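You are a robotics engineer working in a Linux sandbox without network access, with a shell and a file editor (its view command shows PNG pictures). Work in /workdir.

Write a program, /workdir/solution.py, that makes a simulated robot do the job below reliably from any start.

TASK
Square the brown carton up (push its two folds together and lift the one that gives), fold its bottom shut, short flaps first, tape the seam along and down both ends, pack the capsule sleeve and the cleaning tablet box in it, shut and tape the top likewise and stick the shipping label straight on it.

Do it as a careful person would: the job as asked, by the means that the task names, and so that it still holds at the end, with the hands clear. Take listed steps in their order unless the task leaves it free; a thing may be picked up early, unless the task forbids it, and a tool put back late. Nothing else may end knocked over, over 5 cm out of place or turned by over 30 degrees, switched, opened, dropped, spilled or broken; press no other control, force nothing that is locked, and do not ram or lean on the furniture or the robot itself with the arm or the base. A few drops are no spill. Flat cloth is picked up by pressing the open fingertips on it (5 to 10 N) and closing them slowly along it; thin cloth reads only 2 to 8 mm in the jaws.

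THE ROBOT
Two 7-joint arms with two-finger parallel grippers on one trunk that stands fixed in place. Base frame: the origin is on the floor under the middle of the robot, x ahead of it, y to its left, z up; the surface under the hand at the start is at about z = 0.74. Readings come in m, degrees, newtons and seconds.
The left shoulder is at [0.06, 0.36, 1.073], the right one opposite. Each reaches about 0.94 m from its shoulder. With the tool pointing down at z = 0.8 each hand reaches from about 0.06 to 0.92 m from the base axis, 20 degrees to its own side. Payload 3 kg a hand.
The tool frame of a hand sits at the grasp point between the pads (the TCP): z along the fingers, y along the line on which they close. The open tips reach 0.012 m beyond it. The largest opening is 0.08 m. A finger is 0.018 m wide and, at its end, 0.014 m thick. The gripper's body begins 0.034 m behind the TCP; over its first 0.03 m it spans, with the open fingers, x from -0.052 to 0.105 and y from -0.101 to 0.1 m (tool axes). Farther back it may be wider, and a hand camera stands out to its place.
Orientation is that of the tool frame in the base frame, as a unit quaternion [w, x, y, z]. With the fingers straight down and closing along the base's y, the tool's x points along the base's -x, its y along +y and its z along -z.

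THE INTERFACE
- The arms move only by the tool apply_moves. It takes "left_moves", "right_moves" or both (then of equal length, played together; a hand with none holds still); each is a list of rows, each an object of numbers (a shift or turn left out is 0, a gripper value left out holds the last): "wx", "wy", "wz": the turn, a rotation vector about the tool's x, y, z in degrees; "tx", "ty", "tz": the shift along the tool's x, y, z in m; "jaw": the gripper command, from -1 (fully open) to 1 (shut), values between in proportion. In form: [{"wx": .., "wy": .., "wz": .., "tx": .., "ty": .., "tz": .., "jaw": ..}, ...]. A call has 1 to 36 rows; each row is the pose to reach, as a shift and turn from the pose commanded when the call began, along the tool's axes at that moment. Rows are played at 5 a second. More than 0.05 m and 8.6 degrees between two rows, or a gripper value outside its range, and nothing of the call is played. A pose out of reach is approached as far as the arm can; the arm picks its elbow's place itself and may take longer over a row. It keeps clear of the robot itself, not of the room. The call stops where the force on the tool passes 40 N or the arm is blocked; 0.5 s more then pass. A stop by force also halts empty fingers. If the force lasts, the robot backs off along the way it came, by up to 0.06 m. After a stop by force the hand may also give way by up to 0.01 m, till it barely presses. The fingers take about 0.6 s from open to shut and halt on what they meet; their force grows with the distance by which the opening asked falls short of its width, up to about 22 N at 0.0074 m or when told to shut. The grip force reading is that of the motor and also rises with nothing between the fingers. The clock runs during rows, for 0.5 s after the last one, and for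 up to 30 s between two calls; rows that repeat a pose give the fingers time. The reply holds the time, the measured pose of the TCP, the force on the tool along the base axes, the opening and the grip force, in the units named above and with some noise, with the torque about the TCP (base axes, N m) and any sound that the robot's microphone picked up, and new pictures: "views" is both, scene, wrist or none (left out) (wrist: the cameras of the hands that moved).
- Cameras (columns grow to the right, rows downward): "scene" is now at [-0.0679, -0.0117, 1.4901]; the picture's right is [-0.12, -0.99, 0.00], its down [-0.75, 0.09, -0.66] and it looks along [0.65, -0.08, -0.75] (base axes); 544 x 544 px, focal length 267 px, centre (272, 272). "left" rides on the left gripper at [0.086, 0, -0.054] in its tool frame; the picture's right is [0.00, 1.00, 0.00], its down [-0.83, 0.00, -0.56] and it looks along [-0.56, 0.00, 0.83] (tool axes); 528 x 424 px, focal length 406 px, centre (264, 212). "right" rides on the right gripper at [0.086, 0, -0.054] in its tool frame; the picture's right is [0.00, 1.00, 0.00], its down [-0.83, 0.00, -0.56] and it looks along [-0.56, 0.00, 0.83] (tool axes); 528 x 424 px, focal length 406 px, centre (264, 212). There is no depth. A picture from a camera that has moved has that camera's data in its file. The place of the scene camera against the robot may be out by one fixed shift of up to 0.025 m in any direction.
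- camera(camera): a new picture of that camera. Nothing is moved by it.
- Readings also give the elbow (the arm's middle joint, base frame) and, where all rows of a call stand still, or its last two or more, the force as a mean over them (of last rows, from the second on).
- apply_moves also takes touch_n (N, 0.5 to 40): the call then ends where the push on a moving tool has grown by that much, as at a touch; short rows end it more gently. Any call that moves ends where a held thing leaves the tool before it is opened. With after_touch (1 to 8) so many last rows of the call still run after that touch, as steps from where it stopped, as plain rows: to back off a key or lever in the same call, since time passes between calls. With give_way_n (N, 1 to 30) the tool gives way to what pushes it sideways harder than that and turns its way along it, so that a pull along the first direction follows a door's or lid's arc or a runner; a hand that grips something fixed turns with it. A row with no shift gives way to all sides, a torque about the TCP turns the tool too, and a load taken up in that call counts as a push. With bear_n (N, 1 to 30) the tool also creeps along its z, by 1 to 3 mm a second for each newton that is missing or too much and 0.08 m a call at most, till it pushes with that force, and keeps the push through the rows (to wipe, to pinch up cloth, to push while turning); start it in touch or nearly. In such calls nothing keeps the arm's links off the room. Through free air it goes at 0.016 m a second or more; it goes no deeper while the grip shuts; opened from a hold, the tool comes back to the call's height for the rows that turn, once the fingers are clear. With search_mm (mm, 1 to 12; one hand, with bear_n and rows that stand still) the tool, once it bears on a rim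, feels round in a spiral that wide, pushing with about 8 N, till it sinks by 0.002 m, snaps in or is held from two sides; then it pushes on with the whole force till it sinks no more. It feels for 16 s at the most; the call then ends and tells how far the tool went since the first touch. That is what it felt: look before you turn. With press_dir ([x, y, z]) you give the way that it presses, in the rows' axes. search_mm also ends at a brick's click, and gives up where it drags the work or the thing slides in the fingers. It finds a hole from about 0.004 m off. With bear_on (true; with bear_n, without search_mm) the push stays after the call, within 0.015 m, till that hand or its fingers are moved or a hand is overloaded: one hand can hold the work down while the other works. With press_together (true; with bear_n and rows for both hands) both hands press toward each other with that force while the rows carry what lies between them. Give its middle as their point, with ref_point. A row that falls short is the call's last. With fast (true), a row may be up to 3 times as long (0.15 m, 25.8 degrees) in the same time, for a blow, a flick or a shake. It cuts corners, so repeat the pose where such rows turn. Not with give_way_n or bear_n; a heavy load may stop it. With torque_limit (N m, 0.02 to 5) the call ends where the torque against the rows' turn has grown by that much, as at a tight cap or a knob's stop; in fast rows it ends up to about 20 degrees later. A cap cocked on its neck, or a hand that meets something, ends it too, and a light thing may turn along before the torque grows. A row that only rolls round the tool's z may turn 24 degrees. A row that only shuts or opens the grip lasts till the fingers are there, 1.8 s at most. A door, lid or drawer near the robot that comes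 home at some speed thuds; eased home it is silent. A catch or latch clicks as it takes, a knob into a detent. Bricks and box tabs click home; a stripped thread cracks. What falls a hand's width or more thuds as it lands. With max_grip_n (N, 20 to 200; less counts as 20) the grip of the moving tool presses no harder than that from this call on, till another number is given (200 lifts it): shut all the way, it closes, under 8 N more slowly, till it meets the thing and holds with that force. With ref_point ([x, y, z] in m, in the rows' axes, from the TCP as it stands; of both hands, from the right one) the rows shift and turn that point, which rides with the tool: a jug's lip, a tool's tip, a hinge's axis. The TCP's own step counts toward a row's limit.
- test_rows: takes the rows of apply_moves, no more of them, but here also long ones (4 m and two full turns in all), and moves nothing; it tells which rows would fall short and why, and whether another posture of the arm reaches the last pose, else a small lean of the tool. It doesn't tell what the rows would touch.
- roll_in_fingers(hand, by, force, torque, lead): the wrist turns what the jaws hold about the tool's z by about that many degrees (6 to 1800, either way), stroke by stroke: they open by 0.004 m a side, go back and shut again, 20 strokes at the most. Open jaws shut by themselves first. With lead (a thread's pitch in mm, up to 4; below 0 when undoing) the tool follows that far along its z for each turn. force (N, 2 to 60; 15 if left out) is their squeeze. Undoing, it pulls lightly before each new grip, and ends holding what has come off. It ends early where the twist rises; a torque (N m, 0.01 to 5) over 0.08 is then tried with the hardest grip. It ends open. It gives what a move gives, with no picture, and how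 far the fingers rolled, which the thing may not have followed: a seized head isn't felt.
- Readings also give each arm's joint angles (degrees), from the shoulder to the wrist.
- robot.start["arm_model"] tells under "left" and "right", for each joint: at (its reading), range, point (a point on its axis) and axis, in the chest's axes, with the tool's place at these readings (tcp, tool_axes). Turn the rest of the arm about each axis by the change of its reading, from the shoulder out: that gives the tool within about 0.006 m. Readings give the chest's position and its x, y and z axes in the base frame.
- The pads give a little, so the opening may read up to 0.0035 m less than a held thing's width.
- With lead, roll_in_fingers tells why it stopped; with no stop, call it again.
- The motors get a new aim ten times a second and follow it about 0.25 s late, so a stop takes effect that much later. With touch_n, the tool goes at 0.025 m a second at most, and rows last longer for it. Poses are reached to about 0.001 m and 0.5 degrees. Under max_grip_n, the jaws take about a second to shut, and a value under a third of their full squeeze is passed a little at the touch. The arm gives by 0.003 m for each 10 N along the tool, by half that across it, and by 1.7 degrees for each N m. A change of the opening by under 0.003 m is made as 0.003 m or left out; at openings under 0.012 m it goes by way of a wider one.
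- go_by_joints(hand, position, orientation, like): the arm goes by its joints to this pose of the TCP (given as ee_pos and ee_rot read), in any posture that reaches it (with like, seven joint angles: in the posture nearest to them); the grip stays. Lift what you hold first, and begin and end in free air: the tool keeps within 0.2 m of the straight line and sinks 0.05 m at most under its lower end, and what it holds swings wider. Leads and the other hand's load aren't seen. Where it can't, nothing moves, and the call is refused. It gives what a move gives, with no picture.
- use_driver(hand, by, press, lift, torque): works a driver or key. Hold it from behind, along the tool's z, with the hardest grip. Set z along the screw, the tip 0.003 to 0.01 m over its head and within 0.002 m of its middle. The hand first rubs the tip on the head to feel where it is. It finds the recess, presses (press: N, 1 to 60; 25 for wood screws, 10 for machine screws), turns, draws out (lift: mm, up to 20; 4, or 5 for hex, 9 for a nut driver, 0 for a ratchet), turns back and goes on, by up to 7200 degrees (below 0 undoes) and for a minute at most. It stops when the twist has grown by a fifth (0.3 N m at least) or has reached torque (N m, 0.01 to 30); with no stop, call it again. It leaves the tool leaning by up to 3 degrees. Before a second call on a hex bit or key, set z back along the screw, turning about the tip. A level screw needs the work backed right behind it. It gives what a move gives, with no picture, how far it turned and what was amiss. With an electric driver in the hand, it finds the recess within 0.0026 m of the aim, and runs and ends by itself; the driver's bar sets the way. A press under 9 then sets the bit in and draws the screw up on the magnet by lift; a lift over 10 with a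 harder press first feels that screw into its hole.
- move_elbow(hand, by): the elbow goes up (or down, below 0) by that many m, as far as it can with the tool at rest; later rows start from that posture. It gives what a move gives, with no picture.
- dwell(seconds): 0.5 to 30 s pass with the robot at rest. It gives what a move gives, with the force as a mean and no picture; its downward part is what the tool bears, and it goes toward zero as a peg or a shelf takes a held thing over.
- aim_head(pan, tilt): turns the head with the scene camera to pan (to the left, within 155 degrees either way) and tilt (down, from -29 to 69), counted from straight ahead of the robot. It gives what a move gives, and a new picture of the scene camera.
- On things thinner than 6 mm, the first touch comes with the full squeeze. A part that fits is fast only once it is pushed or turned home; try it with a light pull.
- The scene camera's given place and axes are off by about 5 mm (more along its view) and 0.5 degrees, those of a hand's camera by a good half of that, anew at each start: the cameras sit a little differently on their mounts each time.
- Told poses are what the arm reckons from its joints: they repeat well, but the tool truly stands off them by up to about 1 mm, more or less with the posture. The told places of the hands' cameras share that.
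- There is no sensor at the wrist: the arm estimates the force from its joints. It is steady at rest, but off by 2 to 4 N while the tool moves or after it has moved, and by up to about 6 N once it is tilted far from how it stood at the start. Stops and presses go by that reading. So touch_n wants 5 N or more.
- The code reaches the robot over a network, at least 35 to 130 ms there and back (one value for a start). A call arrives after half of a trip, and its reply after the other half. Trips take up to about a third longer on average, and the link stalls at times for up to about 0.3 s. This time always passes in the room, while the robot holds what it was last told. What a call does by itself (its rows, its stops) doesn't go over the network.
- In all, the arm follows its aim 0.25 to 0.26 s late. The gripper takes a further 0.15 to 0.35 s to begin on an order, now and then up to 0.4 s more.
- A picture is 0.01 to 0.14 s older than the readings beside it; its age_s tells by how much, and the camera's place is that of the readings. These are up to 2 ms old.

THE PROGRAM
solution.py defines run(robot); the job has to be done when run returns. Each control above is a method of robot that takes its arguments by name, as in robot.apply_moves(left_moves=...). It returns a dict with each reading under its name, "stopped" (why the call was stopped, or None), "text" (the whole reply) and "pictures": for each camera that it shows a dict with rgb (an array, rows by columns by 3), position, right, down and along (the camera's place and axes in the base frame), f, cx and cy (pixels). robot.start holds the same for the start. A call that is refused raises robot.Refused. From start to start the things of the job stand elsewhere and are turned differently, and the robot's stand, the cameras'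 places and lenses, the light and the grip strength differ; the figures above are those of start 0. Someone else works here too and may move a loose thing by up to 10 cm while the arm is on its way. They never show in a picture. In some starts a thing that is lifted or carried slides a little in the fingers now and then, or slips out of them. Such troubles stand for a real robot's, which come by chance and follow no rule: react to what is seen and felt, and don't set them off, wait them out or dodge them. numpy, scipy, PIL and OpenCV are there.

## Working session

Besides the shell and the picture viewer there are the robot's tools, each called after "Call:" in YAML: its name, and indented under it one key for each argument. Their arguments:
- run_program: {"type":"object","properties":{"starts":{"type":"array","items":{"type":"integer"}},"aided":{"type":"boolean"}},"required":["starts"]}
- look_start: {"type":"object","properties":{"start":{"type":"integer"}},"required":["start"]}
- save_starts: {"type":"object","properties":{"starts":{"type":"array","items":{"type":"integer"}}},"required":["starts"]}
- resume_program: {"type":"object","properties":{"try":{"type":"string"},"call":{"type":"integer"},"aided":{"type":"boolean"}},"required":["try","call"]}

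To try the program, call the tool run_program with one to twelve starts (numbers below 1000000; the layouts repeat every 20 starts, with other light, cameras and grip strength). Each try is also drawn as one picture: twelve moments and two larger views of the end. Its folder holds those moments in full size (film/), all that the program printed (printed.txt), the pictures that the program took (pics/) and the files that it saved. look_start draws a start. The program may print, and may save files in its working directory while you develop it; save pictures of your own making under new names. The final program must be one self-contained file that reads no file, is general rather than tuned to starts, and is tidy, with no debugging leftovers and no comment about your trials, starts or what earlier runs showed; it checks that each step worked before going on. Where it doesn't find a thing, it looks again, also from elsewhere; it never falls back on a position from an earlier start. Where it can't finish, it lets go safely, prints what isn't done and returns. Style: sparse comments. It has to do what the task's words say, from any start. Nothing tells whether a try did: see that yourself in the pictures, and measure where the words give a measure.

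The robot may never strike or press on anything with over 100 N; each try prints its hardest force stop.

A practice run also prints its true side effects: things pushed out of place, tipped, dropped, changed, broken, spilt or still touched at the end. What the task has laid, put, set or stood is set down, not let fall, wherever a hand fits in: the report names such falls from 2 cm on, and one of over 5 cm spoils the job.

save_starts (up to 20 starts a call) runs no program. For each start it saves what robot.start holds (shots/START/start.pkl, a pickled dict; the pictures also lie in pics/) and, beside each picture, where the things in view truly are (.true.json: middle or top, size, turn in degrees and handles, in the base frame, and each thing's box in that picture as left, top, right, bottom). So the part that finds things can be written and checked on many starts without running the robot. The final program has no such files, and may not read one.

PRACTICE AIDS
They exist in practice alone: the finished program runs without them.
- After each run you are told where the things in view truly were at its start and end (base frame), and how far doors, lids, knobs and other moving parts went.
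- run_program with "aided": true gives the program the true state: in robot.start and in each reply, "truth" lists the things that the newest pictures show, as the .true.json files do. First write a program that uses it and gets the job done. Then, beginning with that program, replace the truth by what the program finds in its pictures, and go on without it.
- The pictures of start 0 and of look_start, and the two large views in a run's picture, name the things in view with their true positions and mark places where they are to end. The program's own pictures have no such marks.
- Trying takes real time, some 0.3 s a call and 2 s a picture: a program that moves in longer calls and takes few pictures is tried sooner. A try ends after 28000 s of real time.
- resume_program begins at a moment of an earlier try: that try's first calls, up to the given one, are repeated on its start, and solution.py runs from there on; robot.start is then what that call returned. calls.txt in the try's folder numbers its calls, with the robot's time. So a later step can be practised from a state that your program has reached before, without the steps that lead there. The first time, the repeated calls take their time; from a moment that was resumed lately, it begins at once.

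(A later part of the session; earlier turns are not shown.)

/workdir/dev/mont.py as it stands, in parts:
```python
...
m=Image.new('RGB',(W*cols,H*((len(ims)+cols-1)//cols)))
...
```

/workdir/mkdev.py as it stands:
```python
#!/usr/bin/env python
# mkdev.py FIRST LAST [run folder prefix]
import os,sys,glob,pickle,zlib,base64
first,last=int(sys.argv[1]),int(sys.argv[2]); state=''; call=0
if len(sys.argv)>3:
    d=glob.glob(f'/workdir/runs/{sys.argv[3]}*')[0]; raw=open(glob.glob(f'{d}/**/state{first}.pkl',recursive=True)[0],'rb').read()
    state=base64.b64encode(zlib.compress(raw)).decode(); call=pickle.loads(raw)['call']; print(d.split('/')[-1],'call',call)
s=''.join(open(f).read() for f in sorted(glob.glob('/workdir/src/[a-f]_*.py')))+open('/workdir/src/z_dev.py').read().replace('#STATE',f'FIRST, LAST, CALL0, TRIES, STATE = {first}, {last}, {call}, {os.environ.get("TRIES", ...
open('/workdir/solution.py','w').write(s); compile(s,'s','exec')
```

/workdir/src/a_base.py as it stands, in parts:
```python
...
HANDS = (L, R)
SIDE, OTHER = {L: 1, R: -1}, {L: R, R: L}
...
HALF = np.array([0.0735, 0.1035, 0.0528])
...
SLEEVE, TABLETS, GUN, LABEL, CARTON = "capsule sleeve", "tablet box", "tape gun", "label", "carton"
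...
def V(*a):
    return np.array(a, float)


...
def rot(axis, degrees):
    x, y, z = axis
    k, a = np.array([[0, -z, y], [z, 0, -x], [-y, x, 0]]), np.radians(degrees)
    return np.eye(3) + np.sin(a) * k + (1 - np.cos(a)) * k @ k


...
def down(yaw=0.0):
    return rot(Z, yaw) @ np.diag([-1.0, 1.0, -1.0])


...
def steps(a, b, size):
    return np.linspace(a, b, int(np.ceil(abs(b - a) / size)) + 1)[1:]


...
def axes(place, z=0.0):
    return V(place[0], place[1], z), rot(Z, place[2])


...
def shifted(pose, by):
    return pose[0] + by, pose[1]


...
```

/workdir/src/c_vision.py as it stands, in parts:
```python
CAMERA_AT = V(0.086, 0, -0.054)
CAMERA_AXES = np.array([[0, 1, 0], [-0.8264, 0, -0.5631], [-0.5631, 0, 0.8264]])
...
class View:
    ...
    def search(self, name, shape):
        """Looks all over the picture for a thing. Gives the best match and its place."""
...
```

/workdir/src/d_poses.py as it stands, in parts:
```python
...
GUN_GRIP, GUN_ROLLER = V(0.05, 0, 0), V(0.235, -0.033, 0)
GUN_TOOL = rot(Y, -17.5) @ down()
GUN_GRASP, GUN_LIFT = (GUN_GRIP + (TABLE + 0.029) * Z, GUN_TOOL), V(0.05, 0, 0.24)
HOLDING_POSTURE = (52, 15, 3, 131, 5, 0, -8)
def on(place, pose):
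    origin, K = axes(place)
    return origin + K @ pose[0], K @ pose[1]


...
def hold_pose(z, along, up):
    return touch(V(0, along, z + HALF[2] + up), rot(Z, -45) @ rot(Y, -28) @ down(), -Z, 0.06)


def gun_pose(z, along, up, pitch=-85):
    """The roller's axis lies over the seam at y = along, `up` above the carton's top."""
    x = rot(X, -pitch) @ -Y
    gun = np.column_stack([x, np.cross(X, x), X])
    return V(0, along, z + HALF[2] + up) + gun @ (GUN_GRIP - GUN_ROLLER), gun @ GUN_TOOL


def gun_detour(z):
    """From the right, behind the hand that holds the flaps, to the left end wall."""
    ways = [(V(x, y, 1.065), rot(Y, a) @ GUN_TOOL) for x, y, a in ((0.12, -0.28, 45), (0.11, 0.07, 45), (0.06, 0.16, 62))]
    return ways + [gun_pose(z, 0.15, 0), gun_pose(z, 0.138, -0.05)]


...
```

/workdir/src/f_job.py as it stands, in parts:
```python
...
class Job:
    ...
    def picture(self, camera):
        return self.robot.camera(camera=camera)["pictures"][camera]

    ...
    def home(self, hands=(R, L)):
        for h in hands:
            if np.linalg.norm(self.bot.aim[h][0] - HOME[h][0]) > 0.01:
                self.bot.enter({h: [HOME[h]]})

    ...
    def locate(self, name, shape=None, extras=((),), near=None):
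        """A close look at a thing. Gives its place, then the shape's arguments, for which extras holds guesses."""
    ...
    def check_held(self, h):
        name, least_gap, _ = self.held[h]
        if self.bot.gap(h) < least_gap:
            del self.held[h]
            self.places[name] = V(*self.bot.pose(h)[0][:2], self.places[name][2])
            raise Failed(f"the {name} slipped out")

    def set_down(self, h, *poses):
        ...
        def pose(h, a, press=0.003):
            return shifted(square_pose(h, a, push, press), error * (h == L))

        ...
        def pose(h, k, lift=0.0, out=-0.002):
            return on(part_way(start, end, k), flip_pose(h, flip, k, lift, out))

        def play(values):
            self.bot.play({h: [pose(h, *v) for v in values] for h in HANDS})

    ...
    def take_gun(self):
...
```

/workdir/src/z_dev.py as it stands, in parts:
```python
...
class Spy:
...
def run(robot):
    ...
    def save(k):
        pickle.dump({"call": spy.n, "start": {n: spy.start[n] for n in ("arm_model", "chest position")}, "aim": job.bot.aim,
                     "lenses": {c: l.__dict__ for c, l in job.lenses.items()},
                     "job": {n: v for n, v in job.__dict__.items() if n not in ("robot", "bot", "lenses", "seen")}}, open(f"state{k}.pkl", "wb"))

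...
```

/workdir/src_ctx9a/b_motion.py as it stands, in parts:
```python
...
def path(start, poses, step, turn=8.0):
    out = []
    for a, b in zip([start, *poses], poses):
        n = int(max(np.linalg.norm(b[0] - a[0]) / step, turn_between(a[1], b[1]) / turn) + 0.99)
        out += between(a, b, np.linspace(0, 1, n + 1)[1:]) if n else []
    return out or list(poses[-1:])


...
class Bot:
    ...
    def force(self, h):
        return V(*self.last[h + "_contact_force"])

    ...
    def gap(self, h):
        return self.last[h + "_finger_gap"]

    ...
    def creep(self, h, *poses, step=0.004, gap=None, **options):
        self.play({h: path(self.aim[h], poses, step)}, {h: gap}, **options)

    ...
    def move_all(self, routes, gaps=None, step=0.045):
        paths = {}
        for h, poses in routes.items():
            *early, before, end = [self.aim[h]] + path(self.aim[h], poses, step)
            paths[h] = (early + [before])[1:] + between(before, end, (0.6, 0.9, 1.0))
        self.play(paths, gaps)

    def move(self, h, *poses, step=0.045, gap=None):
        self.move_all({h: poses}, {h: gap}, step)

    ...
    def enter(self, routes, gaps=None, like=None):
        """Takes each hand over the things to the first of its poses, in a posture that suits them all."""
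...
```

```bash
cd /workdir && sed -n '/^6 tape/,/^7 lay/p' runs/100_start121/log.txt; sed -n '/^14 tape/,/^15 /p' runs/100_start121/log.txt; head -3 runs/100_start121/log.txt; echo; sed -n '/^6 tape/,/^7 lay/p' runs/100_start120/log.txt; sed -n '/^14 tape/,/^15 /p' runs/100_start120/log.txt; echo; sed -n '/^6 tape/,/^7 lay/p' runs/100_start124/log.txt; sed -n '/^14 tape/,/^15 /p' runs/100_start124/log.txt
```

```text
6 tape the bottom t286 c102
  J 104 l 48 -10 -2 131 16 65 36 > -2 -42 2 158 2 64 -2 low 1.04 lamp 0.11
  tap 0.326 -0.357 [2.8] m0.87 err -2 1 0.8 
  J 110 l -2 -42 2 158 2 64 -2 > 56 -32 -27 159 -16 23 -4 low 1.04 lamp 0.18
  peek 113 [ 0.   0.75 -0.375] 0.80 [0. 0. 0.] 0.00
  J 118 r -9 -39 -7 156 -5 63 -13 > -5 -39 7 166 8 35 -7 low 1.02 lamp 0.95
  confirm tap [2 0 0] 0.7903
  ! 124 stopped in row 4 (right hand): the held thing left the tool; the commanded pose is now the measured 
  TROUBLE c124 ['tape', 'take_gun', 'move', 'move_all', 'play', 'take']
[(array([ 0.425, -0.112,  0.932]), [66.1, 14.0, -13.7, 135.8, -2.4, 2.2, 9.7]), (array([ 0.389, -0.355,  0.87 ]), [-55.1, -26.7, 77.9, 168.7, 90.7, 19.4, -65.1])]
  J 129 l 69 1 -17 135 -9 16 13 > -2 -42 2 158 2 64 -2 low 1.01 lamp 0.14
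  J 132 r -40 -64 44 169 53 58 -39 > -16 -38 -2 156 -1 62 -17 low 1.02 lamp 0.95
  J 135 l -2 -42 2 158 2 64 -2 > 38 -24 -4 144 13 69 25 low 1.04 lamp 0.14
  car 0.420 -0.051 [ 1.2 85.  56. ] m0.93 err 2 2 -0.2 bb53 bt1 bw93 lb91 lw87
  J 139 l 41 -9 5 130 18 65 34 > -3 -42 2 158 2 64 -2 low 1.04 lamp 0.11
  tap 0.324 -0.361 [5.] m0.69 err -3 0 1.0 
  tap 0.324 -0.361 [4.8] m0.86 err -3 0 0.8 
  J 147 l -3 -42 2 158 2 64 -2 > 59 -33 -30 159 -22 24 4 low 1.04 lamp 0.17
  peek 150 [ 0.  -0.75  0.375] 0.75 [0. 0. 0.] 0.00
  confirm tap [-2 0 0] 0.8441
  roll [ 0 5 -4] 
  roll [ 0 1 -4] 
  TROUBLE c163 ['tape', 'roll']
[(array([ 0.423, -0.106,  0.929]), [69.3, 13.8, -17.5, 136.6, -6.3, 2.3, 15.9]), (array([0.417, 0.104, 1.109]), [6.7, 58.5, 58.6, 61.6, 16.3, 121.5, 73.9])]
  J 168 r -50 13 56 108 -7 92 9 > -7 -53 10 174 14 42 -12 low 1.01 lamp 0.95
  J 175 r -50 -77 52 168 63 72 -46 > -16 -38 -2 156 -1 62 -16 low 1.02 lamp 0.95
  J 178 l 72 0 -20 136 -12 17 19 > -2 -42 2 158 2 64 -2 low 1.01 lamp 0.14
  J 181 l -2 -42 2 158 2 64 -2 > 37 -25 -3 145 13 69 25 low 1.04 lamp 0.14
  car 0.413 -0.044 [ 4.9 85.  56. ] m0.93 err 1 3 -0.7 bb53 bt0 bw93 lb91 lw87
  tap 0.327 -0.357 [3.4] m0.87 err -3 0 0.4 
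  J 189 l 18 -43 -16 158 -12 65 11 > 60 -34 -31 160 -30 25 14 low 1.04 lamp 0.17
  peek 192 [ 0 -2 1] 0.75 [0. 0. 0.] 0.00
  confirm tap [-2 0 0] 0.8213
  roll [ 0 5 -3] 
  roll [ 2 2 -3] heard: rip
  ! 206 the left wrist leant on something, up to 17 N
  roll [ 9 11 11] heard: rip, rip
  ! 207 the left wrist leant on something, up to 20 N
  ! 208 the left wrist leant on something, up to 6 N
  roll [1 0 2] heard: rip, rip, rip, rip, rip
  roll [ 1 -3 -3] heard: rip
  roll [ 0 2 -3] heard: snap
  J 220 r -50 -77 51 168 62 72 -46 > -16 -38 -2 156 -1 62 -17 low 1.02 lamp 0.95
  J 223 l 84 -16 -41 148 -36 19 34 > 38 -25 -4 145 13 69 25 low 1.01 lamp 0.15
  car 0.413 -0.041 [ 5.3 90.  90. ] m0.92 err 1 1 -0.9 bb90 bw93 lb91 lw87
7 lay the carton on its si t523 c225
14 tape the top t809 c326
  J 328 l 55 -8 -9 129 15 65 35 > -2 -42 2 158 2 64 -2 low 1.04 lamp 0.10
  tap 0.326 -0.357 [3.4] m0.86 err -3 1 0.4 
  J 334 l -2 -42 2 158 2 64 -2 > 58 -28 -30 161 -20 17 1 low 1.02 lamp 0.17
  peek 337 [ 0 -3 2] 0.73 [0. 0. 0.] 0.00
  confirm tap [-2 0 0] 0.8277
  roll [ 0 4 -3] heard: rip
  roll [ 1 1 -5] heard: snap, rip
  roll [1 2 9] heard: rip, rip
  roll [1 1 1] heard: rip, rip, rip, rip, rip
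  roll [ 1 -2 -2] 
  roll [ 0 1 -5] heard: snap
  J 365 r -49 -76 51 169 62 71 -46 > -16 -38 -2 156 -1 62 -17 low 1.02 lamp 0.95
  car 0.426 -0.052 [ 0.9 90.  90. ] m0.96 err 1 1 -0.2 bb90 bt90 bw90 lt90 lw90
15 stick the label on t901 c368
0 look the table over t0 c0
  edge 0.230 bench [ 0.42 -0.06 -2.  ] flat [0.415 0.015 5.   ]
1 make room t9 c8

6 tape the bottom t325 c119
  tap 0.472 -0.484 [-0.3] m0.84 err -1 0 0.7 
  J 125 l 11 -42 -10 158 -7 64 6 > 61 -32 -32 158 -19 24 -3 low 1.04 lamp 0.17
  peek 128 [ 2 3 -1] 0.76 [-2 1 -2] 0.95
  confirm tap [-0.75 0.  0. ] 0.8407
  roll [ 3 5 -8] heard: rip
  roll [ 3 0 -8] heard: rip
  roll [3 2 5] heard: rip, rip
  roll [ 4 0 -2] heard: rip, rip, rip, rip, rip
  SLID 148 gun [-43.  17.  14.] [-33.  32.  10.] 84.0 83
  roll [ 4 -2 3] heard: rip
  SLID 149 gun [-33.  32.  10.] [-47.  10.  11.] 82.0 89
  roll [ 4 1 -8] heard: snap
  SLID 150 gun [-47.  10.  11.] [-45.  16.  12.] 80.0 88
  J 157 l 76 4 -24 131 -2 18 7 > 39 -22 -6 143 12 68 24 low 1.01 lamp 0.13
  car 0.431 -0.157 [-2.8 90.  81. ] m0.92 err 2 2 -0.0 bb90 bw93 lb92 lt-0 lw87
7 lay the carton on its si t414 c159
14 tape the top t704 c257
  J 259 l 56 5 -4 114 18 66 40 > -2 -42 2 158 2 64 -2 low 1.04 lamp 0.07
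  tap 0.474 -0.483 [0.1] m0.85 err -2 1 0.1 
  J 265 l -2 -42 2 158 2 64 -2 > 60 -26 -32 159 -17 18 -3 low 1.02 lamp 0.17
  peek 268 [ 3 -3 -2] 0.80 [-4 5 1] 0.98
  confirm tap [-2 0 0] 0.8639
  roll [ 4 4 -7] heard: rip, snap, rip
  roll [ 3 1 -9] heard: snap, rip, rip
  roll [3 2 1] heard: rip, rip
  roll [ 3 -2 -4] heard: rip, rip, rip, rip, rip
  roll [ 3 -4 -7] heard: rip
  roll [ 3 0 -9] heard: snap
  car 0.438 -0.145 [-0.3 90.  90. ] m0.92 err 1 -0 -0.0 bb90 bt90 bw90 lb90 lt90 lw90
15 stick the label on t792 c297

6 tape the bottom t325 c120
  tap 0.472 -0.389 [-2.4] m0.85 err -0 -2 0.6 
  J 126 l 14 -43 -13 158 -10 64 8 > 60 -34 -32 159 -20 24 -3 low 1.04 lamp 0.17
  peek 129 [ 2 2 -1] 0.75 [-5 1 1] 0.95
  confirm tap [-2 0 0] 0.8407
  roll [ 0 8 -6] heard: rip
  roll [ 0 2 -6] heard: rip, rip
  roll [-1 2 4] heard: rip, rip
  roll [-1 1 2] heard: rip, rip, rip, rip, rip
  roll [-1 -4 -4] heard: rip, rip
  roll [ 0 3 -5] heard: snap
  J 157 r 16 -20 -21 151 -12 31 7 > -16 -39 -2 156 -1 62 -16 low 1.02 lamp 0.95
  J 160 l 80 -2 -30 138 -5 16 6 > 38 -24 -5 144 12 68 25 low 1.01 lamp 0.14
  car 0.423 -0.118 [-2.4 90.  80.2] m0.93 err 1 -1 -0.4 bb90 bw93 lb91 lt-0 lw87
7 lay the carton on its si t417 c162
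14 tape the top t706 c267
  J 269 l 57 0 -7 121 17 65 38 > -2 -42 2 158 2 64 -2 low 1.04 lamp 0.09
  tap 0.472 -0.390 [-2.4] m0.86 err -1 -2 -0.4 
  J 275 l -2 -42 2 158 2 64 -2 > 60 -29 -33 161 -23 18 3 low 1.01 lamp 0.18
  peek 278 [ 0 -2 -1] 0.74 [-5 2 3] 0.92
  confirm tap [-2 0 0] 0.8082
  roll [-1 9 -6] heard: rip, snap, rip
  roll [ 0 3 -5] heard: snap, rip, rip
  roll [-1 3 3] heard: rip, rip
  roll [0 3 1] heard: rip, rip, rip, rip, rip
  roll [ 0 -2 -4] heard: rip, rip, snap, rip
  roll [ 0 3 -4] heard: snap
  J 307 l 68 -3 -19 139 -12 16 15 > 37 -21 -5 142 12 68 24 low 1.02 lamp 0.13
  car 0.426 -0.110 [ 0.5 90.  90. ] m0.94 err -0 -1 -0.3 bb90 bt90 bw90 lb90 lt90 lw90
15 stick the label on t798 c309
```

```bash
cd /workdir && for s in 120 121 122 124; do echo == $s; grep -E "^(5|6|7|13|14|15) |car 0" runs/100_start$s/log.txt | awk '/^(6|14) /{print prev; print; getline; print} {prev=$0}'; done; cat runs/100_start120/printed.txt | tail -5; ls runs/100_start120/pics/*.png | wc -l
```

```text
== 120
  car 0.431 -0.157 [-2.4 85.  54.8] m0.94 err 2 2 0.2 bb52 bw93 lb92 lw87
6 tape the bottom t325 c119
  car 0.431 -0.157 [-2.8 90.  81. ] m0.92 err 2 2 -0.0 bb90 bw93 lb92 lt-0 lw87
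  car 0.436 -0.147 [-0.6 85.  46.2] m0.91 err 1 0 -0.0 bb90 bt43 bw90 lb90 lt86 lw90
14 tape the top t704 c257
  car 0.438 -0.145 [-0.3 90.  90. ] m0.92 err 1 -0 -0.0 bb90 bt90 bw90 lb90 lt90 lw90
== 121
  car 0.424 -0.057 [-1.4 85.  55.2] m0.95 err 2 2 0.2 bb52 bw91 lb91 lw89
6 tape the bottom t286 c102
  car 0.420 -0.051 [ 1.2 85.  56. ] m0.93 err 2 2 -0.2 bb53 bt1 bw93 lb91 lw87
  car 0.425 -0.055 [ 0.9 85.  46. ] m0.91 err 1 1 0.3 bb90 bt43 bw90 lt86 lw90
14 tape the top t809 c326
  car 0.426 -0.052 [ 0.9 90.  90. ] m0.96 err 1 1 -0.2 bb90 bt90 bw90 lt90 lw90
== 122
  car 0.445 -0.166 [-5.9 85.  54. ] m0.94 err 2 2 -1.2 bb52 bw93 lb92 lt-0 lw87
6 tape the bottom t350 c136
  car 0.444 -0.167 [-5.7 90.  79. ] m0.96 err 1 1 -0.6 bb90 bt1 bw93 lb92 lt-0 lw87
  car 0.445 -0.159 [-2.1 85.  46.2] m0.91 err 1 -1 -0.4 bb90 bt43 bw90 lb90 lt86 lw90
14 tape the top t726 c273
  car 0.445 -0.159 [-2.1 90.  90. ] m0.96 err 0 -1 -0.1 bb90 bt90 bw90 lb90 lt90 lw90
== 124
  car 0.423 -0.119 [-3.4 81.  55. ] m0.90 err 1 -0 -0.6 bb52 bw93 lb91 lw87
6 tape the bottom t325 c120
  car 0.423 -0.118 [-2.4 90.  80.2] m0.93 err 1 -1 -0.4 bb90 bw93 lb91 lt-0 lw87
  car 0.425 -0.113 [ 0.7 85.  46.8] m0.90 err -1 -2 -0.1 bt43 bw90 lb90 lt86 lw90
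14 tape the top t706 c267
  car 0.426 -0.110 [ 0.5 90.  90. ] m0.94 err -0 -1 -0.3 bb90 bt90 bw90 lb90 lt90 lw90
  SLID 148 gun [-43.  17.  14.] [-33.  32.  10.] 84.0 83
  SLID 149 gun [-33.  32.  10.] [-47.  10.  11.] 82.0 89
END 16
61
```

```bash
cd /workdir && ls runs/100_start120/pics/*.png | xargs -n1 basename | tr '\n' ' '; cat dev/mont.py; cat dev/e1.py | head -40
```

```text
000_left.png 000_right.png 000_scene.png 005_left.png 006_right.png 008_left.png 009_right.png 013_right.png 016_right.png 032_left.png 035_left.png 050_left.png 056_right.png 067_left.png 072_left.png 098_left.png 104_left.png 105_right.png 114_left.png 118_left.png 119_right.png 131_left.png 137_left.png 138_right.png 149_left.png 153_right.png 158_left.png 159_right.png 166_right.png 194_left.png 198_left.png 199_right.png 207_left.png 211_left.png 212_right.png 220_left.png 227_left.png 228_right.png 238_left.png 240_left.png 242_left.png 252_left.png 255_right.png 257_right.png 268_left.png 272_left.png 273_right.png 285_left.png 289_left.png 290_right.png 301_left.png 306_right.png 311_left.png 312_right.png 319_right.png 343_left.png 347_left.png 355_right.png 364_left.png 365_right.png 383_left.png import sys
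from PIL import Image, ImageDraw
out=sys.argv[1]; cols=int(sys.argv[2]); scale=float(sys.argv[3]); fs=sys.argv[4:]
ims=[]
for f in fs:
    rotate=f.endswith(':r')
    f=f[:-2] if rotate else f
    im=Image.open(f).convert('RGB')
    if rotate: im=im.rotate(180)
    im=im.resize((int(im.width*scale),int(im.height*scale)),Image.LANCZOS)
    ImageDraw.Draw(im).text((3,3),f.split('/')[-1],fill=(255,255,0))
    ims.append(im)
W=max(i.width for i in ims);H=max(i.height for i in ims)
m=Image.new('RGB',(W*cols,H*((len(ims)+cols-1)//cols)))
for j,im in enumerate(ims): m.paste(im,((j%cols)*W,(j//cols)*H))
m.save(out)

_take = Bot.take
def take(self, reply, touching=False):
    _take(self, reply, touching)
    job = self.robot.job
    if R in job.held and job.held[R][0] == GUN:
        r = self.robot.r.camera(camera="scene")
        self.robot.r.camera(camera="right")
        for t in r["truth"]:
            if t["name"] == "red tape gun":
                p, K = self.pose(R)
                h, c = K.T @ (V(*t["handles"][0]) - p), K.T @ (V(*t["centre"]) - p)
                print("   G", self.robot.n, (1000 * h).round(), (1000 * c).round(), "gap %.4f f %.1f" % (self.gap(R), reply["right_finger_force"]), V(*reply["right_ft_torque"]).round(2), self.force(R).round(), [l for l in reply["text"].split("\n") if "heard" in l])
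Bot.take = take
```

```bash
cd /workdir/runs/100_start120/pics && python /workdir/dev/mont.py /tmp/m.png 3 0.8 194_left.png 198_left.png 199_right.png 211_left.png 212_right.png 220_left.png 343_left.png 364_left.png 383_left.png
```

```text
(no output)
```

View /tmp/m.png

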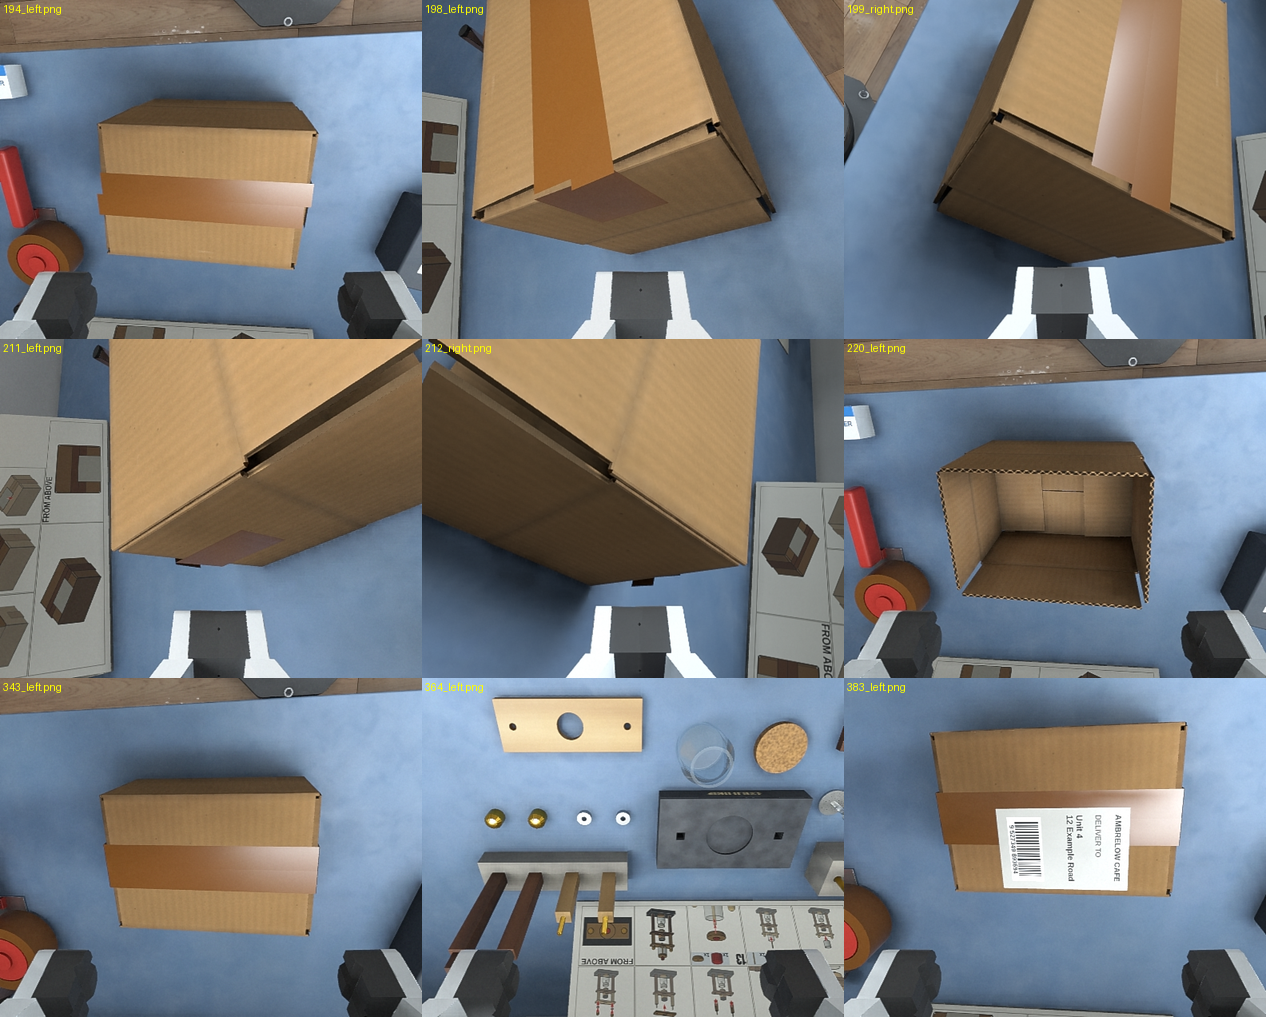

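```bash
cd /workdir && python - <<'E'
import glob,re,os,subprocess
fs=[]
for s in (121,122,124):
    d=f'runs/100_start{s}'
    log=open(d+'/log.txt').read()
    c=int(re.search(r'^7 lay.*c(\d+)',log,re.M).group(1))
    # find pairs left,right consecutive
    ps=sorted(glob.glob(d+'/pics/*.png'))
    pairs=[(a,b) for a,b in zip(ps,ps[1:]) if a.endswith('left.png') and b.endswith('right.png') and int(os.path.basename(b)[:3])==int(os.path.basename(a)[:3])+1]
    print(s,[os.path.basename(a)[:3] for a,b in pairs])
    k={121:6,122:5,124:5}[s]
    print(open(d+'/log.txt').read().count('peek'))
    n=[l for l in log.split('\n') if 'peek' in l or l.startswith('7 ')].index([l for l in log.split('\n') if l.startswith('7 ')][0])
    a,b=pairs[n+3] if int(os.path.basename(pairs[2][0])[:3])<10 else pairs[n]
    fs+= [a,b]
print(fs)
subprocess.run(['python','dev/mont.py','/tmp/m.png','3','0.8',*fs[0::2],*fs[1::2]])
E
```

```text
121 ['005', '008', '079', '095', '114', '137', '178', '223', '264', '278', '294', '337', '355', '379', '432']
13
122 ['005', '008', '121', '137', '156', '176', '215', '228', '243', '289', '305', '328', '380']
11
124 ['005', '008', '104', '121', '139', '159', '201', '217', '232', '280', '297', '322', '377']
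11
['runs/100_start121/pics/178_left.png', 'runs/100_start121/pics/179_right.png', 'runs/100_start122/pics/156_left.png', 'runs/100_start122/pics/157_right.png', 'runs/100_start124/pics/139_left.png', 'runs/100_start124/pics/140_right.png']
```

View /tmp/m.png

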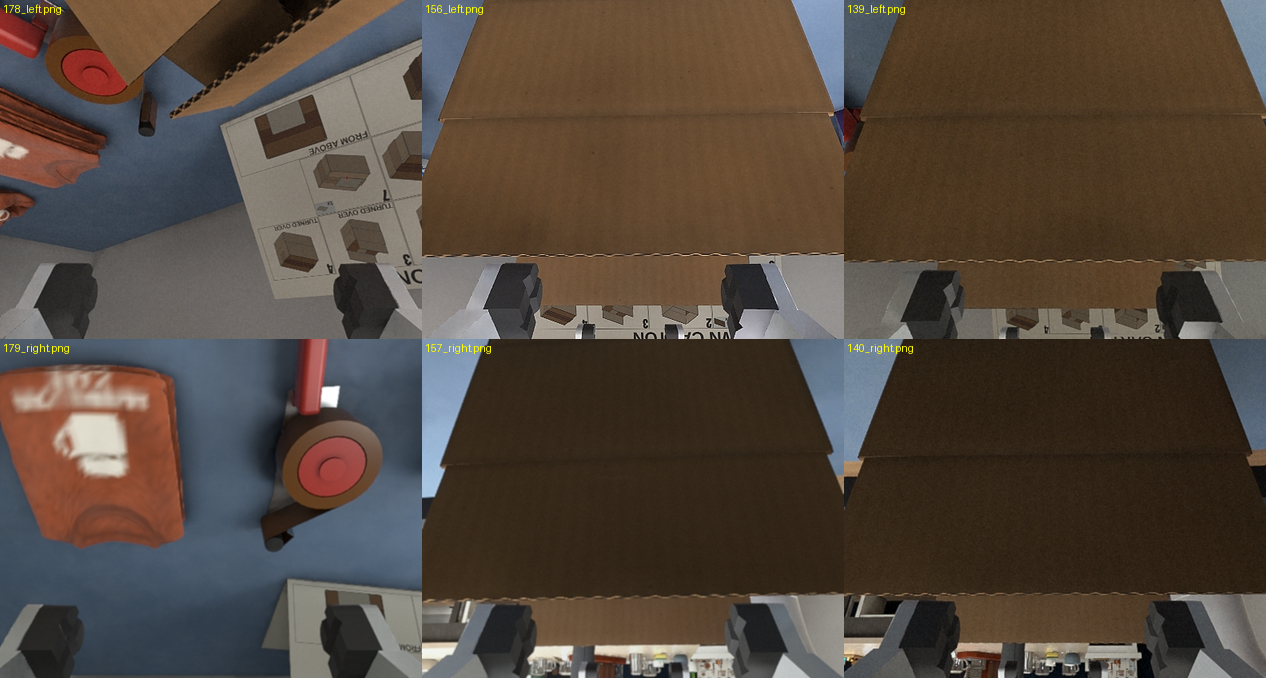

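```bash
cd /workdir/runs && python ../dev/mont.py /tmp/m.png 3 0.8 100_start121/pics/264_left.png 100_start122/pics/215_left.png 100_start124/pics/201_left.png 100_start121/pics/265_right.png 100_start122/pics/216_right.png 100_start124/pics/202_right.png
```

```text
(no output)
```

View /tmp/m.png

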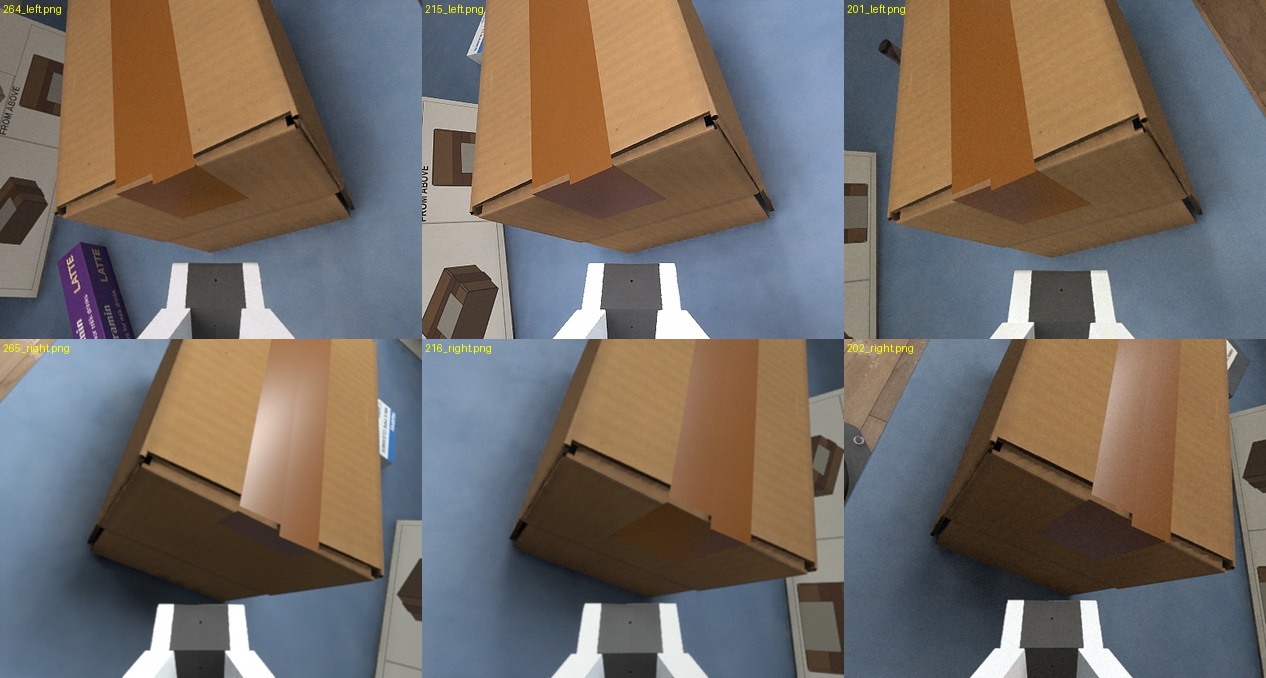

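```bash
cd /workdir/runs && python - <<'E'
from PIL import Image, ImageEnhance
import numpy as np
fs=['100_start121/pics/265_right.png','100_start121/pics/279_right.png','100_start122/pics/216_right.png','100_start122/pics/229_right.png']
ims=[]
for f in fs:
    a=np.asarray(Image.open(f).convert('RGB')).astype(float)
    a=np.clip(255*(a/140)**0.8,0,255).astype(np.uint8)
    ims.append(Image.fromarray(a).crop((80,120,528,380)).resize((672,390),Image.LANCZOS))
m=Image.new('RGB',(1344,780))
for j,i in enumerate(ims): m.paste(i,(j%2*672,j//2*390))
m.save('/tmp/m.png')
E
```

```text
(no output)
```

View /tmp/m.png

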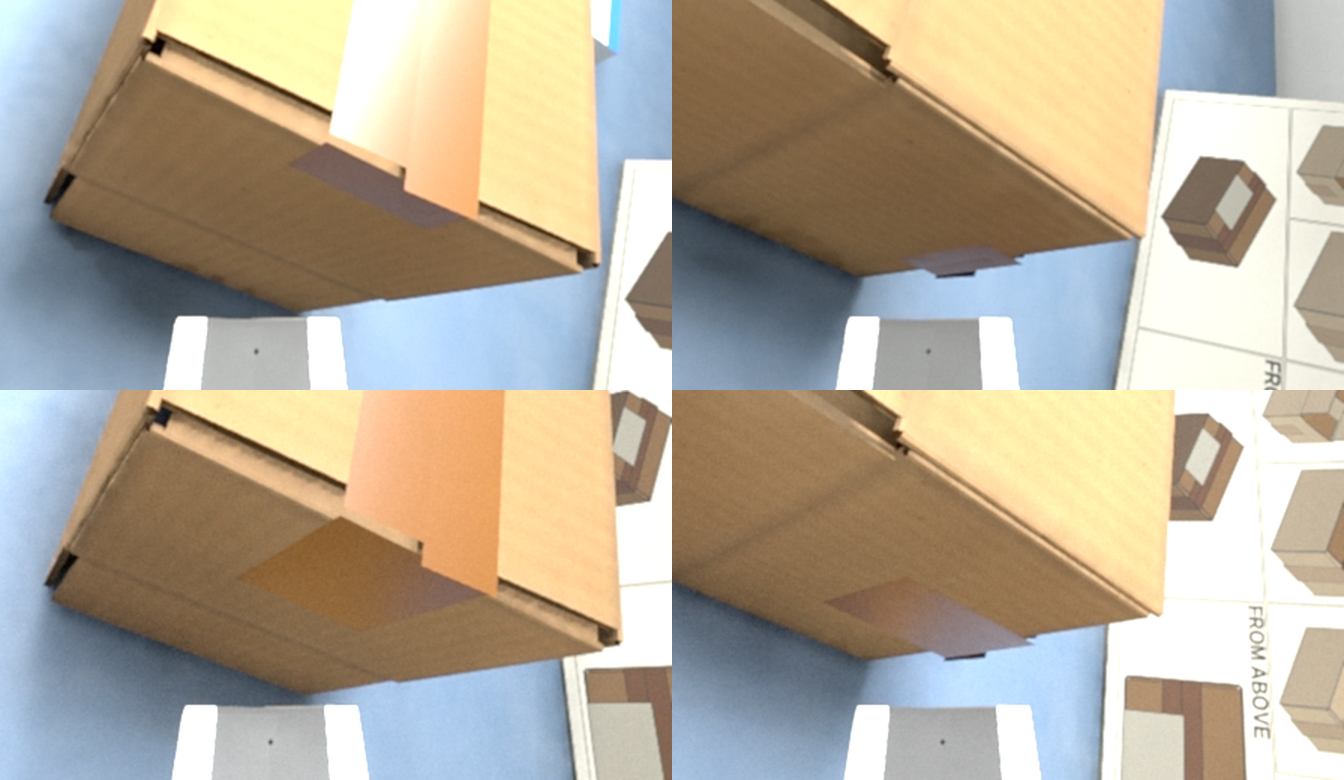

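```bash
cd /workdir
cat > dev/e1.py <<'E'

def end_view(h, z):
    s = SIDE[h]
    r = rot(X, -20 * s) @ down(-90 * s)
    return V(0, s * HALF[1], z + 0.02) - r @ (0.2 * CAMERA_AXES[2] + CAMERA_AT), r


def gun_state(self, z):
    r = self.robot.r.camera(camera="right")
    for t in r["truth"]:
        if t["name"] == "red tape gun":
            o, K = axes(self.places[CARTON], z + HALF[2])
            p, T = self.bot.pose(R)
            G = T @ GUN_TOOL.T
            hc, d = V(*t["handles"][0]), G.T @ (V(*t["centre"]) - t["handles"][0])
            if not hasattr(self, "d0"):
                self.d0 = d
            turn = Rotation.align_vectors([d], [self.d0])[0]
            roller = K.T @ (hc + G @ turn.apply(GUN_ROLLER) - o)
            aim = self.bot.aim[R]
            want = K.T @ (aim[0] + aim[1] @ GUN_TOOL.T @ (GUN_ROLLER - GUN_GRIP) - o)
            rigid = K.T @ (p + G @ (GUN_ROLLER - GUN_GRIP) - o)
            f = lambda v: "%d %d %d" % tuple(np.round(v * 1000))
            return "want %s rigid %s true %s turn %s gap %.1f" % (f(want), f(rigid), f(roller), np.degrees(turn.as_rotvec()).round().astype(int), 1000 * self.bot.gap(R))
    return "unseen"


def tape(self, z):
    bot, place, end = self.bot, self.places[CARTON], HALF[1]

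    def holding(along, *ups):
        return [on(place, hold_pose(z, along, up)) for up in ups]

    def roll(points, sound="", n=99):
        for i in range(0, len(points), n):
            bot.heard = ""
            bot.play({R: [on(place, gun_pose(z, *point)) for point in points[i:i + n]]})
            log(gun_state(self, z), bot.force(R).round().astype(int), bot.heard[6:])

    self.locate(GUN)
    self.home([R])
    bot.enter({L: holding(-0.053, 0.13)}, like=HOLDING_POSTURE)
    bot.move(L, *holding(-0.053, 0.055), gap=0.08)
    bot.creep(L, *holding(-0.053, 0.02))
    bot.creep(L, *holding(-0.053, -0.004), gap=0.06)
    self.take_gun()
    log(gun_state(self, z))
    detour = [on(place, pose) for pose in gun_detour(z)]
    bot.move(R, *detour)
    self.gun_retreat = detour[-2::-1]
    self.check_held(R)
    roll([(end + 0.022, -0.05)] * 2)
    roll([(end + out, -0.05) for out in steps(0.022, 0.001, 0.002)], n=4)
    roll([(end + 0.001, up) for up in steps(-0.05, 0, 0.005)]
         + [(end + np.interp(up, (0, 0.014), (0.001, 0.003)), up) for up in steps(0, 0.014, 0.003)], "rip", 5)
    roll([(end - s, np.interp(s, (0.01, 0.02), (0.014, 0.0095))) for s in steps(-0.003, 0.035, 0.003)], "rip", 7)
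    bot.creep(L, *holding(-0.053, 0.02), step=0.005)
    bot.move(L, on(place, shifted(hold_pose(z, -0.05, 0.04), -0.11 * X)))
    self.gun_retreat = [on(place, gun_pose(z, -end - 0.13, 0.05, -110))]
    roll([(end - s, 0.0095, np.interp(s, (0.04, 0.19), (-85, -141))) for s in steps(0.035, 0.2, 0.006)], "rip", 14)
    bot.move(L, *holding(0.04, 0.04, 0.008))
    bot.creep(L, *holding(0.04, -0.003))
    roll([(-end - 0.0095 * np.sin(a), 0.0095 * np.cos(a), -141) for a in np.radians(steps(-15, 75, 15))]
         + [(-end - np.interp(up, (-0.012, 0), (0.004, 0.009)), up, -141) for up in steps(0, -0.052, 0.005)], n=2)
    roll([(-end - out, -0.052, -141) for out in steps(0.004, 0.13, 0.008)], "snap", 8)
    bot.move_all({R: self.gun_retreat, L: holding(0.04, 0.1)})
    self.gun_retreat = []
    self.set_down(R, shifted(self.gun_rest, GUN_LIFT), self.gun_rest)
    self.gun_rest = None
    bot.enter({h: [on(place, end_view(h, z))] for h in HANDS}, {h: 0.08 for h in HANDS})
    for h in HANDS:
        self.picture(h)
Job.tape = tape
E
./x.sh dev/e1.py 14 100_start121 2>&1; cat x.sh
```

```text
Traceback (most recent call last):
  File "/workdir/mkdev.py", line 4, in <module>
    first,last=int(sys.argv[1]),int(sys.argv[2]); state=''; call=0
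                                ~~~^^^^^^^^^^^^^
ValueError: invalid literal for int() with base 10: '100_start121'
#!/bin/bash
# x.sh file [FIRST prefix]: dev build + experiment file (redefines run or Job methods)
/workdir/mkdev.py ${2:-0} ${3:-17} $4 && cat $1 >> /workdir/solution.py && python -m py_compile /workdir/solution.py
```

```bash
cd /workdir && ./x.sh dev/e1.py 14 15 100_start121
```

```text
100_start121 call 326
```

Call:
resume_program:
  try: "100_start121"
  call: 326
  aided: true

```text
start 121: the program ran to its end; ended at 921 s after 83 calls; force stops 0; side effects: capsule sleeve was let fall 2 cm into its place; picture: runs/101_start121/film.png
truly, at the start (base frame, m): capsule sleeve middle [0.601, 0.11, 0.76], turned -64.0 degrees; brown carton inside top [0.351, 0.055, 0.813], turned -68.0 degrees; cleaning tablet box middle [0.61, -0.183, 0.757], turned -57.0 degrees; shipping label middle [0.474, 0.31, 0.815], turned -96.0 degrees; long dark post middle [0.565, 0.455, 0.832], turned -90.0 degrees; label feeder middle [0.5, 0.307, 0.777], turned -96.0 degrees; long dark post middle [0.565, 0.505, 0.832], turned -90.0 degrees; leaflet middle [0.801, -0.138, 0.873], turned -97.0 degrees; brass thumb nut middle [0.485, 0.46, 0.75], turned -90.0 degrees; short pale post middle [0.565, 0.555, 0.818], turned -90.0 degrees; brown carton left top flap middle [0.457, 0.131, 0.748], turned to 0.0 degrees (shut 90.0, open 0.0); brass thumb nut middle [0.485, 0.515, 0.75], turned -90.0 degrees; post rack middle [0.565, 0.53, 0.758], turned -90.0 degrees; brown carton front top flap middle [0.472, 0.105, 0.742], turned to 0.0 degrees (shut 90.0, open 0.0); short pale post middle [0.565, 0.605, 0.818], turned -90.0 degrees;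 brown carton back top flap middle [0.525, -0.025, 0.751], turned to 0.0 degrees (shut 90.0, open 0.0)
truly, at the end (base frame, m): brown carton middle [0.499, -0.05, 0.792], turned -89.0 degrees; shipping label middle [0.474, 0.31, 0.815], turned -96.0 degrees; brown carton back top flap middle [0.391, -0.052, 0.843], turned to 90.3 degrees (shut 90.0, open 0.0); brown carton left top flap middle [0.425, 0.015, 0.839], turned to 90.0 degrees (shut 90.0, open 0.0); brown carton front top flap middle [0.463, -0.051, 0.843], turned to 90.3 degrees (shut 90.0, open 0.0); brown carton right top flap middle [0.428, -0.118, 0.839], turned to 90.0 degrees (shut 90.0, open 0.0); brown carton back wall middle [0.355, -0.053, 0.792], turned to 90.2 degrees (shut 90.0, open 0.0); brown carton left wall middle [0.425, 0.05, 0.792], turned to 89.8 degrees (shut 90.0, open 0.0); brown carton right wall middle [0.429, -0.153, 0.792], turned to 89.8 degrees (shut 90.0, open 0.0); folded orange t-shirt middle [0.472, -0.585, 0.791], turned -90.0 degrees; red tape gun middle [0.423, -0.335, 0.769], turned 3.0 degrees; folded orange t-shirt middle [0.472, -0.59, 0.771], turned -89.0 degrees; folded orange t-shirt middle [0.471, -0.583, 0.75], turned -91.0 degrees; label feeder middle [0.5, 0.307, 0.777], turned -96.0 degrees
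truly, parts that move: brown carton left top flap turns from 90 (shut) to 0 (open) degrees: 0 at the start, 0 to 135.6 on the way, 90 at the end; brown carton front top flap turns from 90 (shut) to 0 (open) degrees: 0 at the start, -111 to 90.3 on the way, 90.3 at the end; brown carton back top flap turns from 90 (shut) to 0 (open) degrees: 0 at the start, -112.3 to 90.3 on the way, 90.3 at the end; brown carton left wall turns from 90 (shut) to 0 (open) degrees: 2 at the start, 2 to 132.6 on the way, 89.8 at the end; brown carton left bottom flap turns from 90 (shut) to 0 (open) degrees: 0 at the start, 0 to 150.8 on the way, 89.7 at the end; brown carton back wall turns from 90 (shut) to 0 (open) degrees: 178 at the start, 47.4 to 178 on the way, 90.2 at the end; brown carton front bottom flap turns from 90 (shut) to 0 (open) degrees: 0 at the start, 0 to 90.4 on the way, 90 at the end; brown carton back bottom flap turns from 90 (shut) to 0 (open) degrees: 0 at the start, 0 to 90.4 on the way, 90 at the end
14 tape the top t0 c326
  tap 0.326 -0.357 [3.3] m0.86 err -3 1 0.3 
  confirm tap [2 0 0] 0.7853
want 182 -324 163 rigid 183 -324 163 true 186 -325 164 turn [0 0 0] gap 22.0
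want 0 126 -50 rigid 0 126 -50 true 3 124 -52 turn [ 0 -1  0] gap 22.0 [ 1  1 -4] 
want 0 118 -50 rigid 0 120 -50 true 3 119 -53 turn [ 0 -1  0] gap 22.0 [ 1  3 -4] 
want 0 110 -50 rigid 0 115 -50 true 3 121 -54 turn [ 0 -1  2] gap 22.4 [ 0  4 -4]  rip
want 0 105 -50 rigid 0 110 -51 true 2 117 -56 turn [ 0 -1  2] gap 22.8 [ 0  4 -4] 
want 0 105 -25 rigid 1 109 -26 true 3 118 -31 turn [ 0 -1  3] gap 22.8 [ 2  4 -4]  snap, rip
want 0 105 0 rigid 1 109 -1 true 1 119 -6 turn [0 0 3] gap 22.8 [ 0  4 -5]  rip
want 0 107 14 rigid 0 105 14 true 2 103 11 turn [ 0 -1 -1] gap 22.0 [ 2  0 -4] 
want 0 86 11 rigid 0 84 15 true 4 81 11 turn [ 0 -1 -1] gap 22.0 [2 2 7]  rip
want 0 68 9 rigid 1 66 14 true 4 63 11 turn [ 0 -1 -1] gap 22.0 [ 1  2 10]  rip
want 0 -14 9 rigid 1 -11 13 true 4 -9 11 turn [ 0 -1  0] gap 22.0 [2 2 7]  rip, rip
want 0 -96 9 rigid 0 -96 11 true 4 -93 10 turn [ 0 -1  0] gap 22.0 [ 2  0 -1]  rip, rip, rip
want 0 -106 9 rigid 0 -107 10 true 3 -106 6 turn [ 0 -1 -1] gap 22.0 [ 1  0 -4] 
want 0 -110 7 rigid 0 -110 7 true 3 -109 4 turn [ 0 -1  0] gap 22.0 [ 1  0 -4] 
want 0 -113 2 rigid 0 -113 2 true 3 -112 -1 turn [ 0 -1 -1] gap 22.0 [ 1  0 -4] 
want 0 -109 -9 rigid -1 -112 -11 true 3 -112 -16 turn [ 0 -1 -1] gap 22.0 [ 1 -3 -4]  rip
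want 0 -108 -19 rigid 0 -111 -21 true 4 -111 -26 turn [ 0 -1 -1] gap 22.4 [ 0 -3 -3] 
want 0 -108 -28 rigid 0 -111 -30 true 3 -113 -36 turn [ 0 -1 -2] gap 22.4 [ 0 -3 -4] 
want 0 -108 -38 rigid -1 -111 -39 true 3 -113 -45 turn [ 0 -1 -2] gap 22.4 [-1 -2 -4] 
want 0 -108 -47 rigid 0 -111 -49 true 5 -113 -55 turn [ 0 -1 -2] gap 22.4 [ 0 -2 -5] 
want 0 -108 -52 rigid 0 -111 -53 true 3 -113 -59 turn [ 0 -1 -2] gap 22.4 [ 1 -2 -5] 
want 0 -171 -52 rigid 0 -171 -52 true 3 -173 -59 turn [ 0 -1 -2] gap 22.4 [ 0  0 -4] 
want 0 -233 -52 rigid 0 -234 -52 true 3 -234 -57 turn [ 0 -1 -1] gap 22.4 [ 1  0 -5]  snap
  ! 374 stopped in row 5 (right hand): the force on the tool changed by as much as was asked; the commanded 
  SLID 374 gun [-44.  17.  15.] [-41.  17.  28.] 3.0 0
  car 0.427 -0.051 [ 1.5 90.  83. ] m0.95 err 1 1 0.3 bb90 bt90 bw90 lb90 lt90 lw90
END 15
```

```bash
cd /workdir && ls runs | tail -3 && ls runs/101_start121/pics/*.png | tail -5 && python dev/mont.py /tmp/m.png 2 1.0 $(ls runs/101_start121/pics/*.png | tail -3 | head -2)
```

```text
100_start122
100_start124
101_start121
runs/101_start121/pics/438_right.png
runs/101_start121/pics/440_right.png
runs/101_start121/pics/451_left.png
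runs/101_start121/pics/452_right.png
runs/101_start121/pics/455_left.png
```

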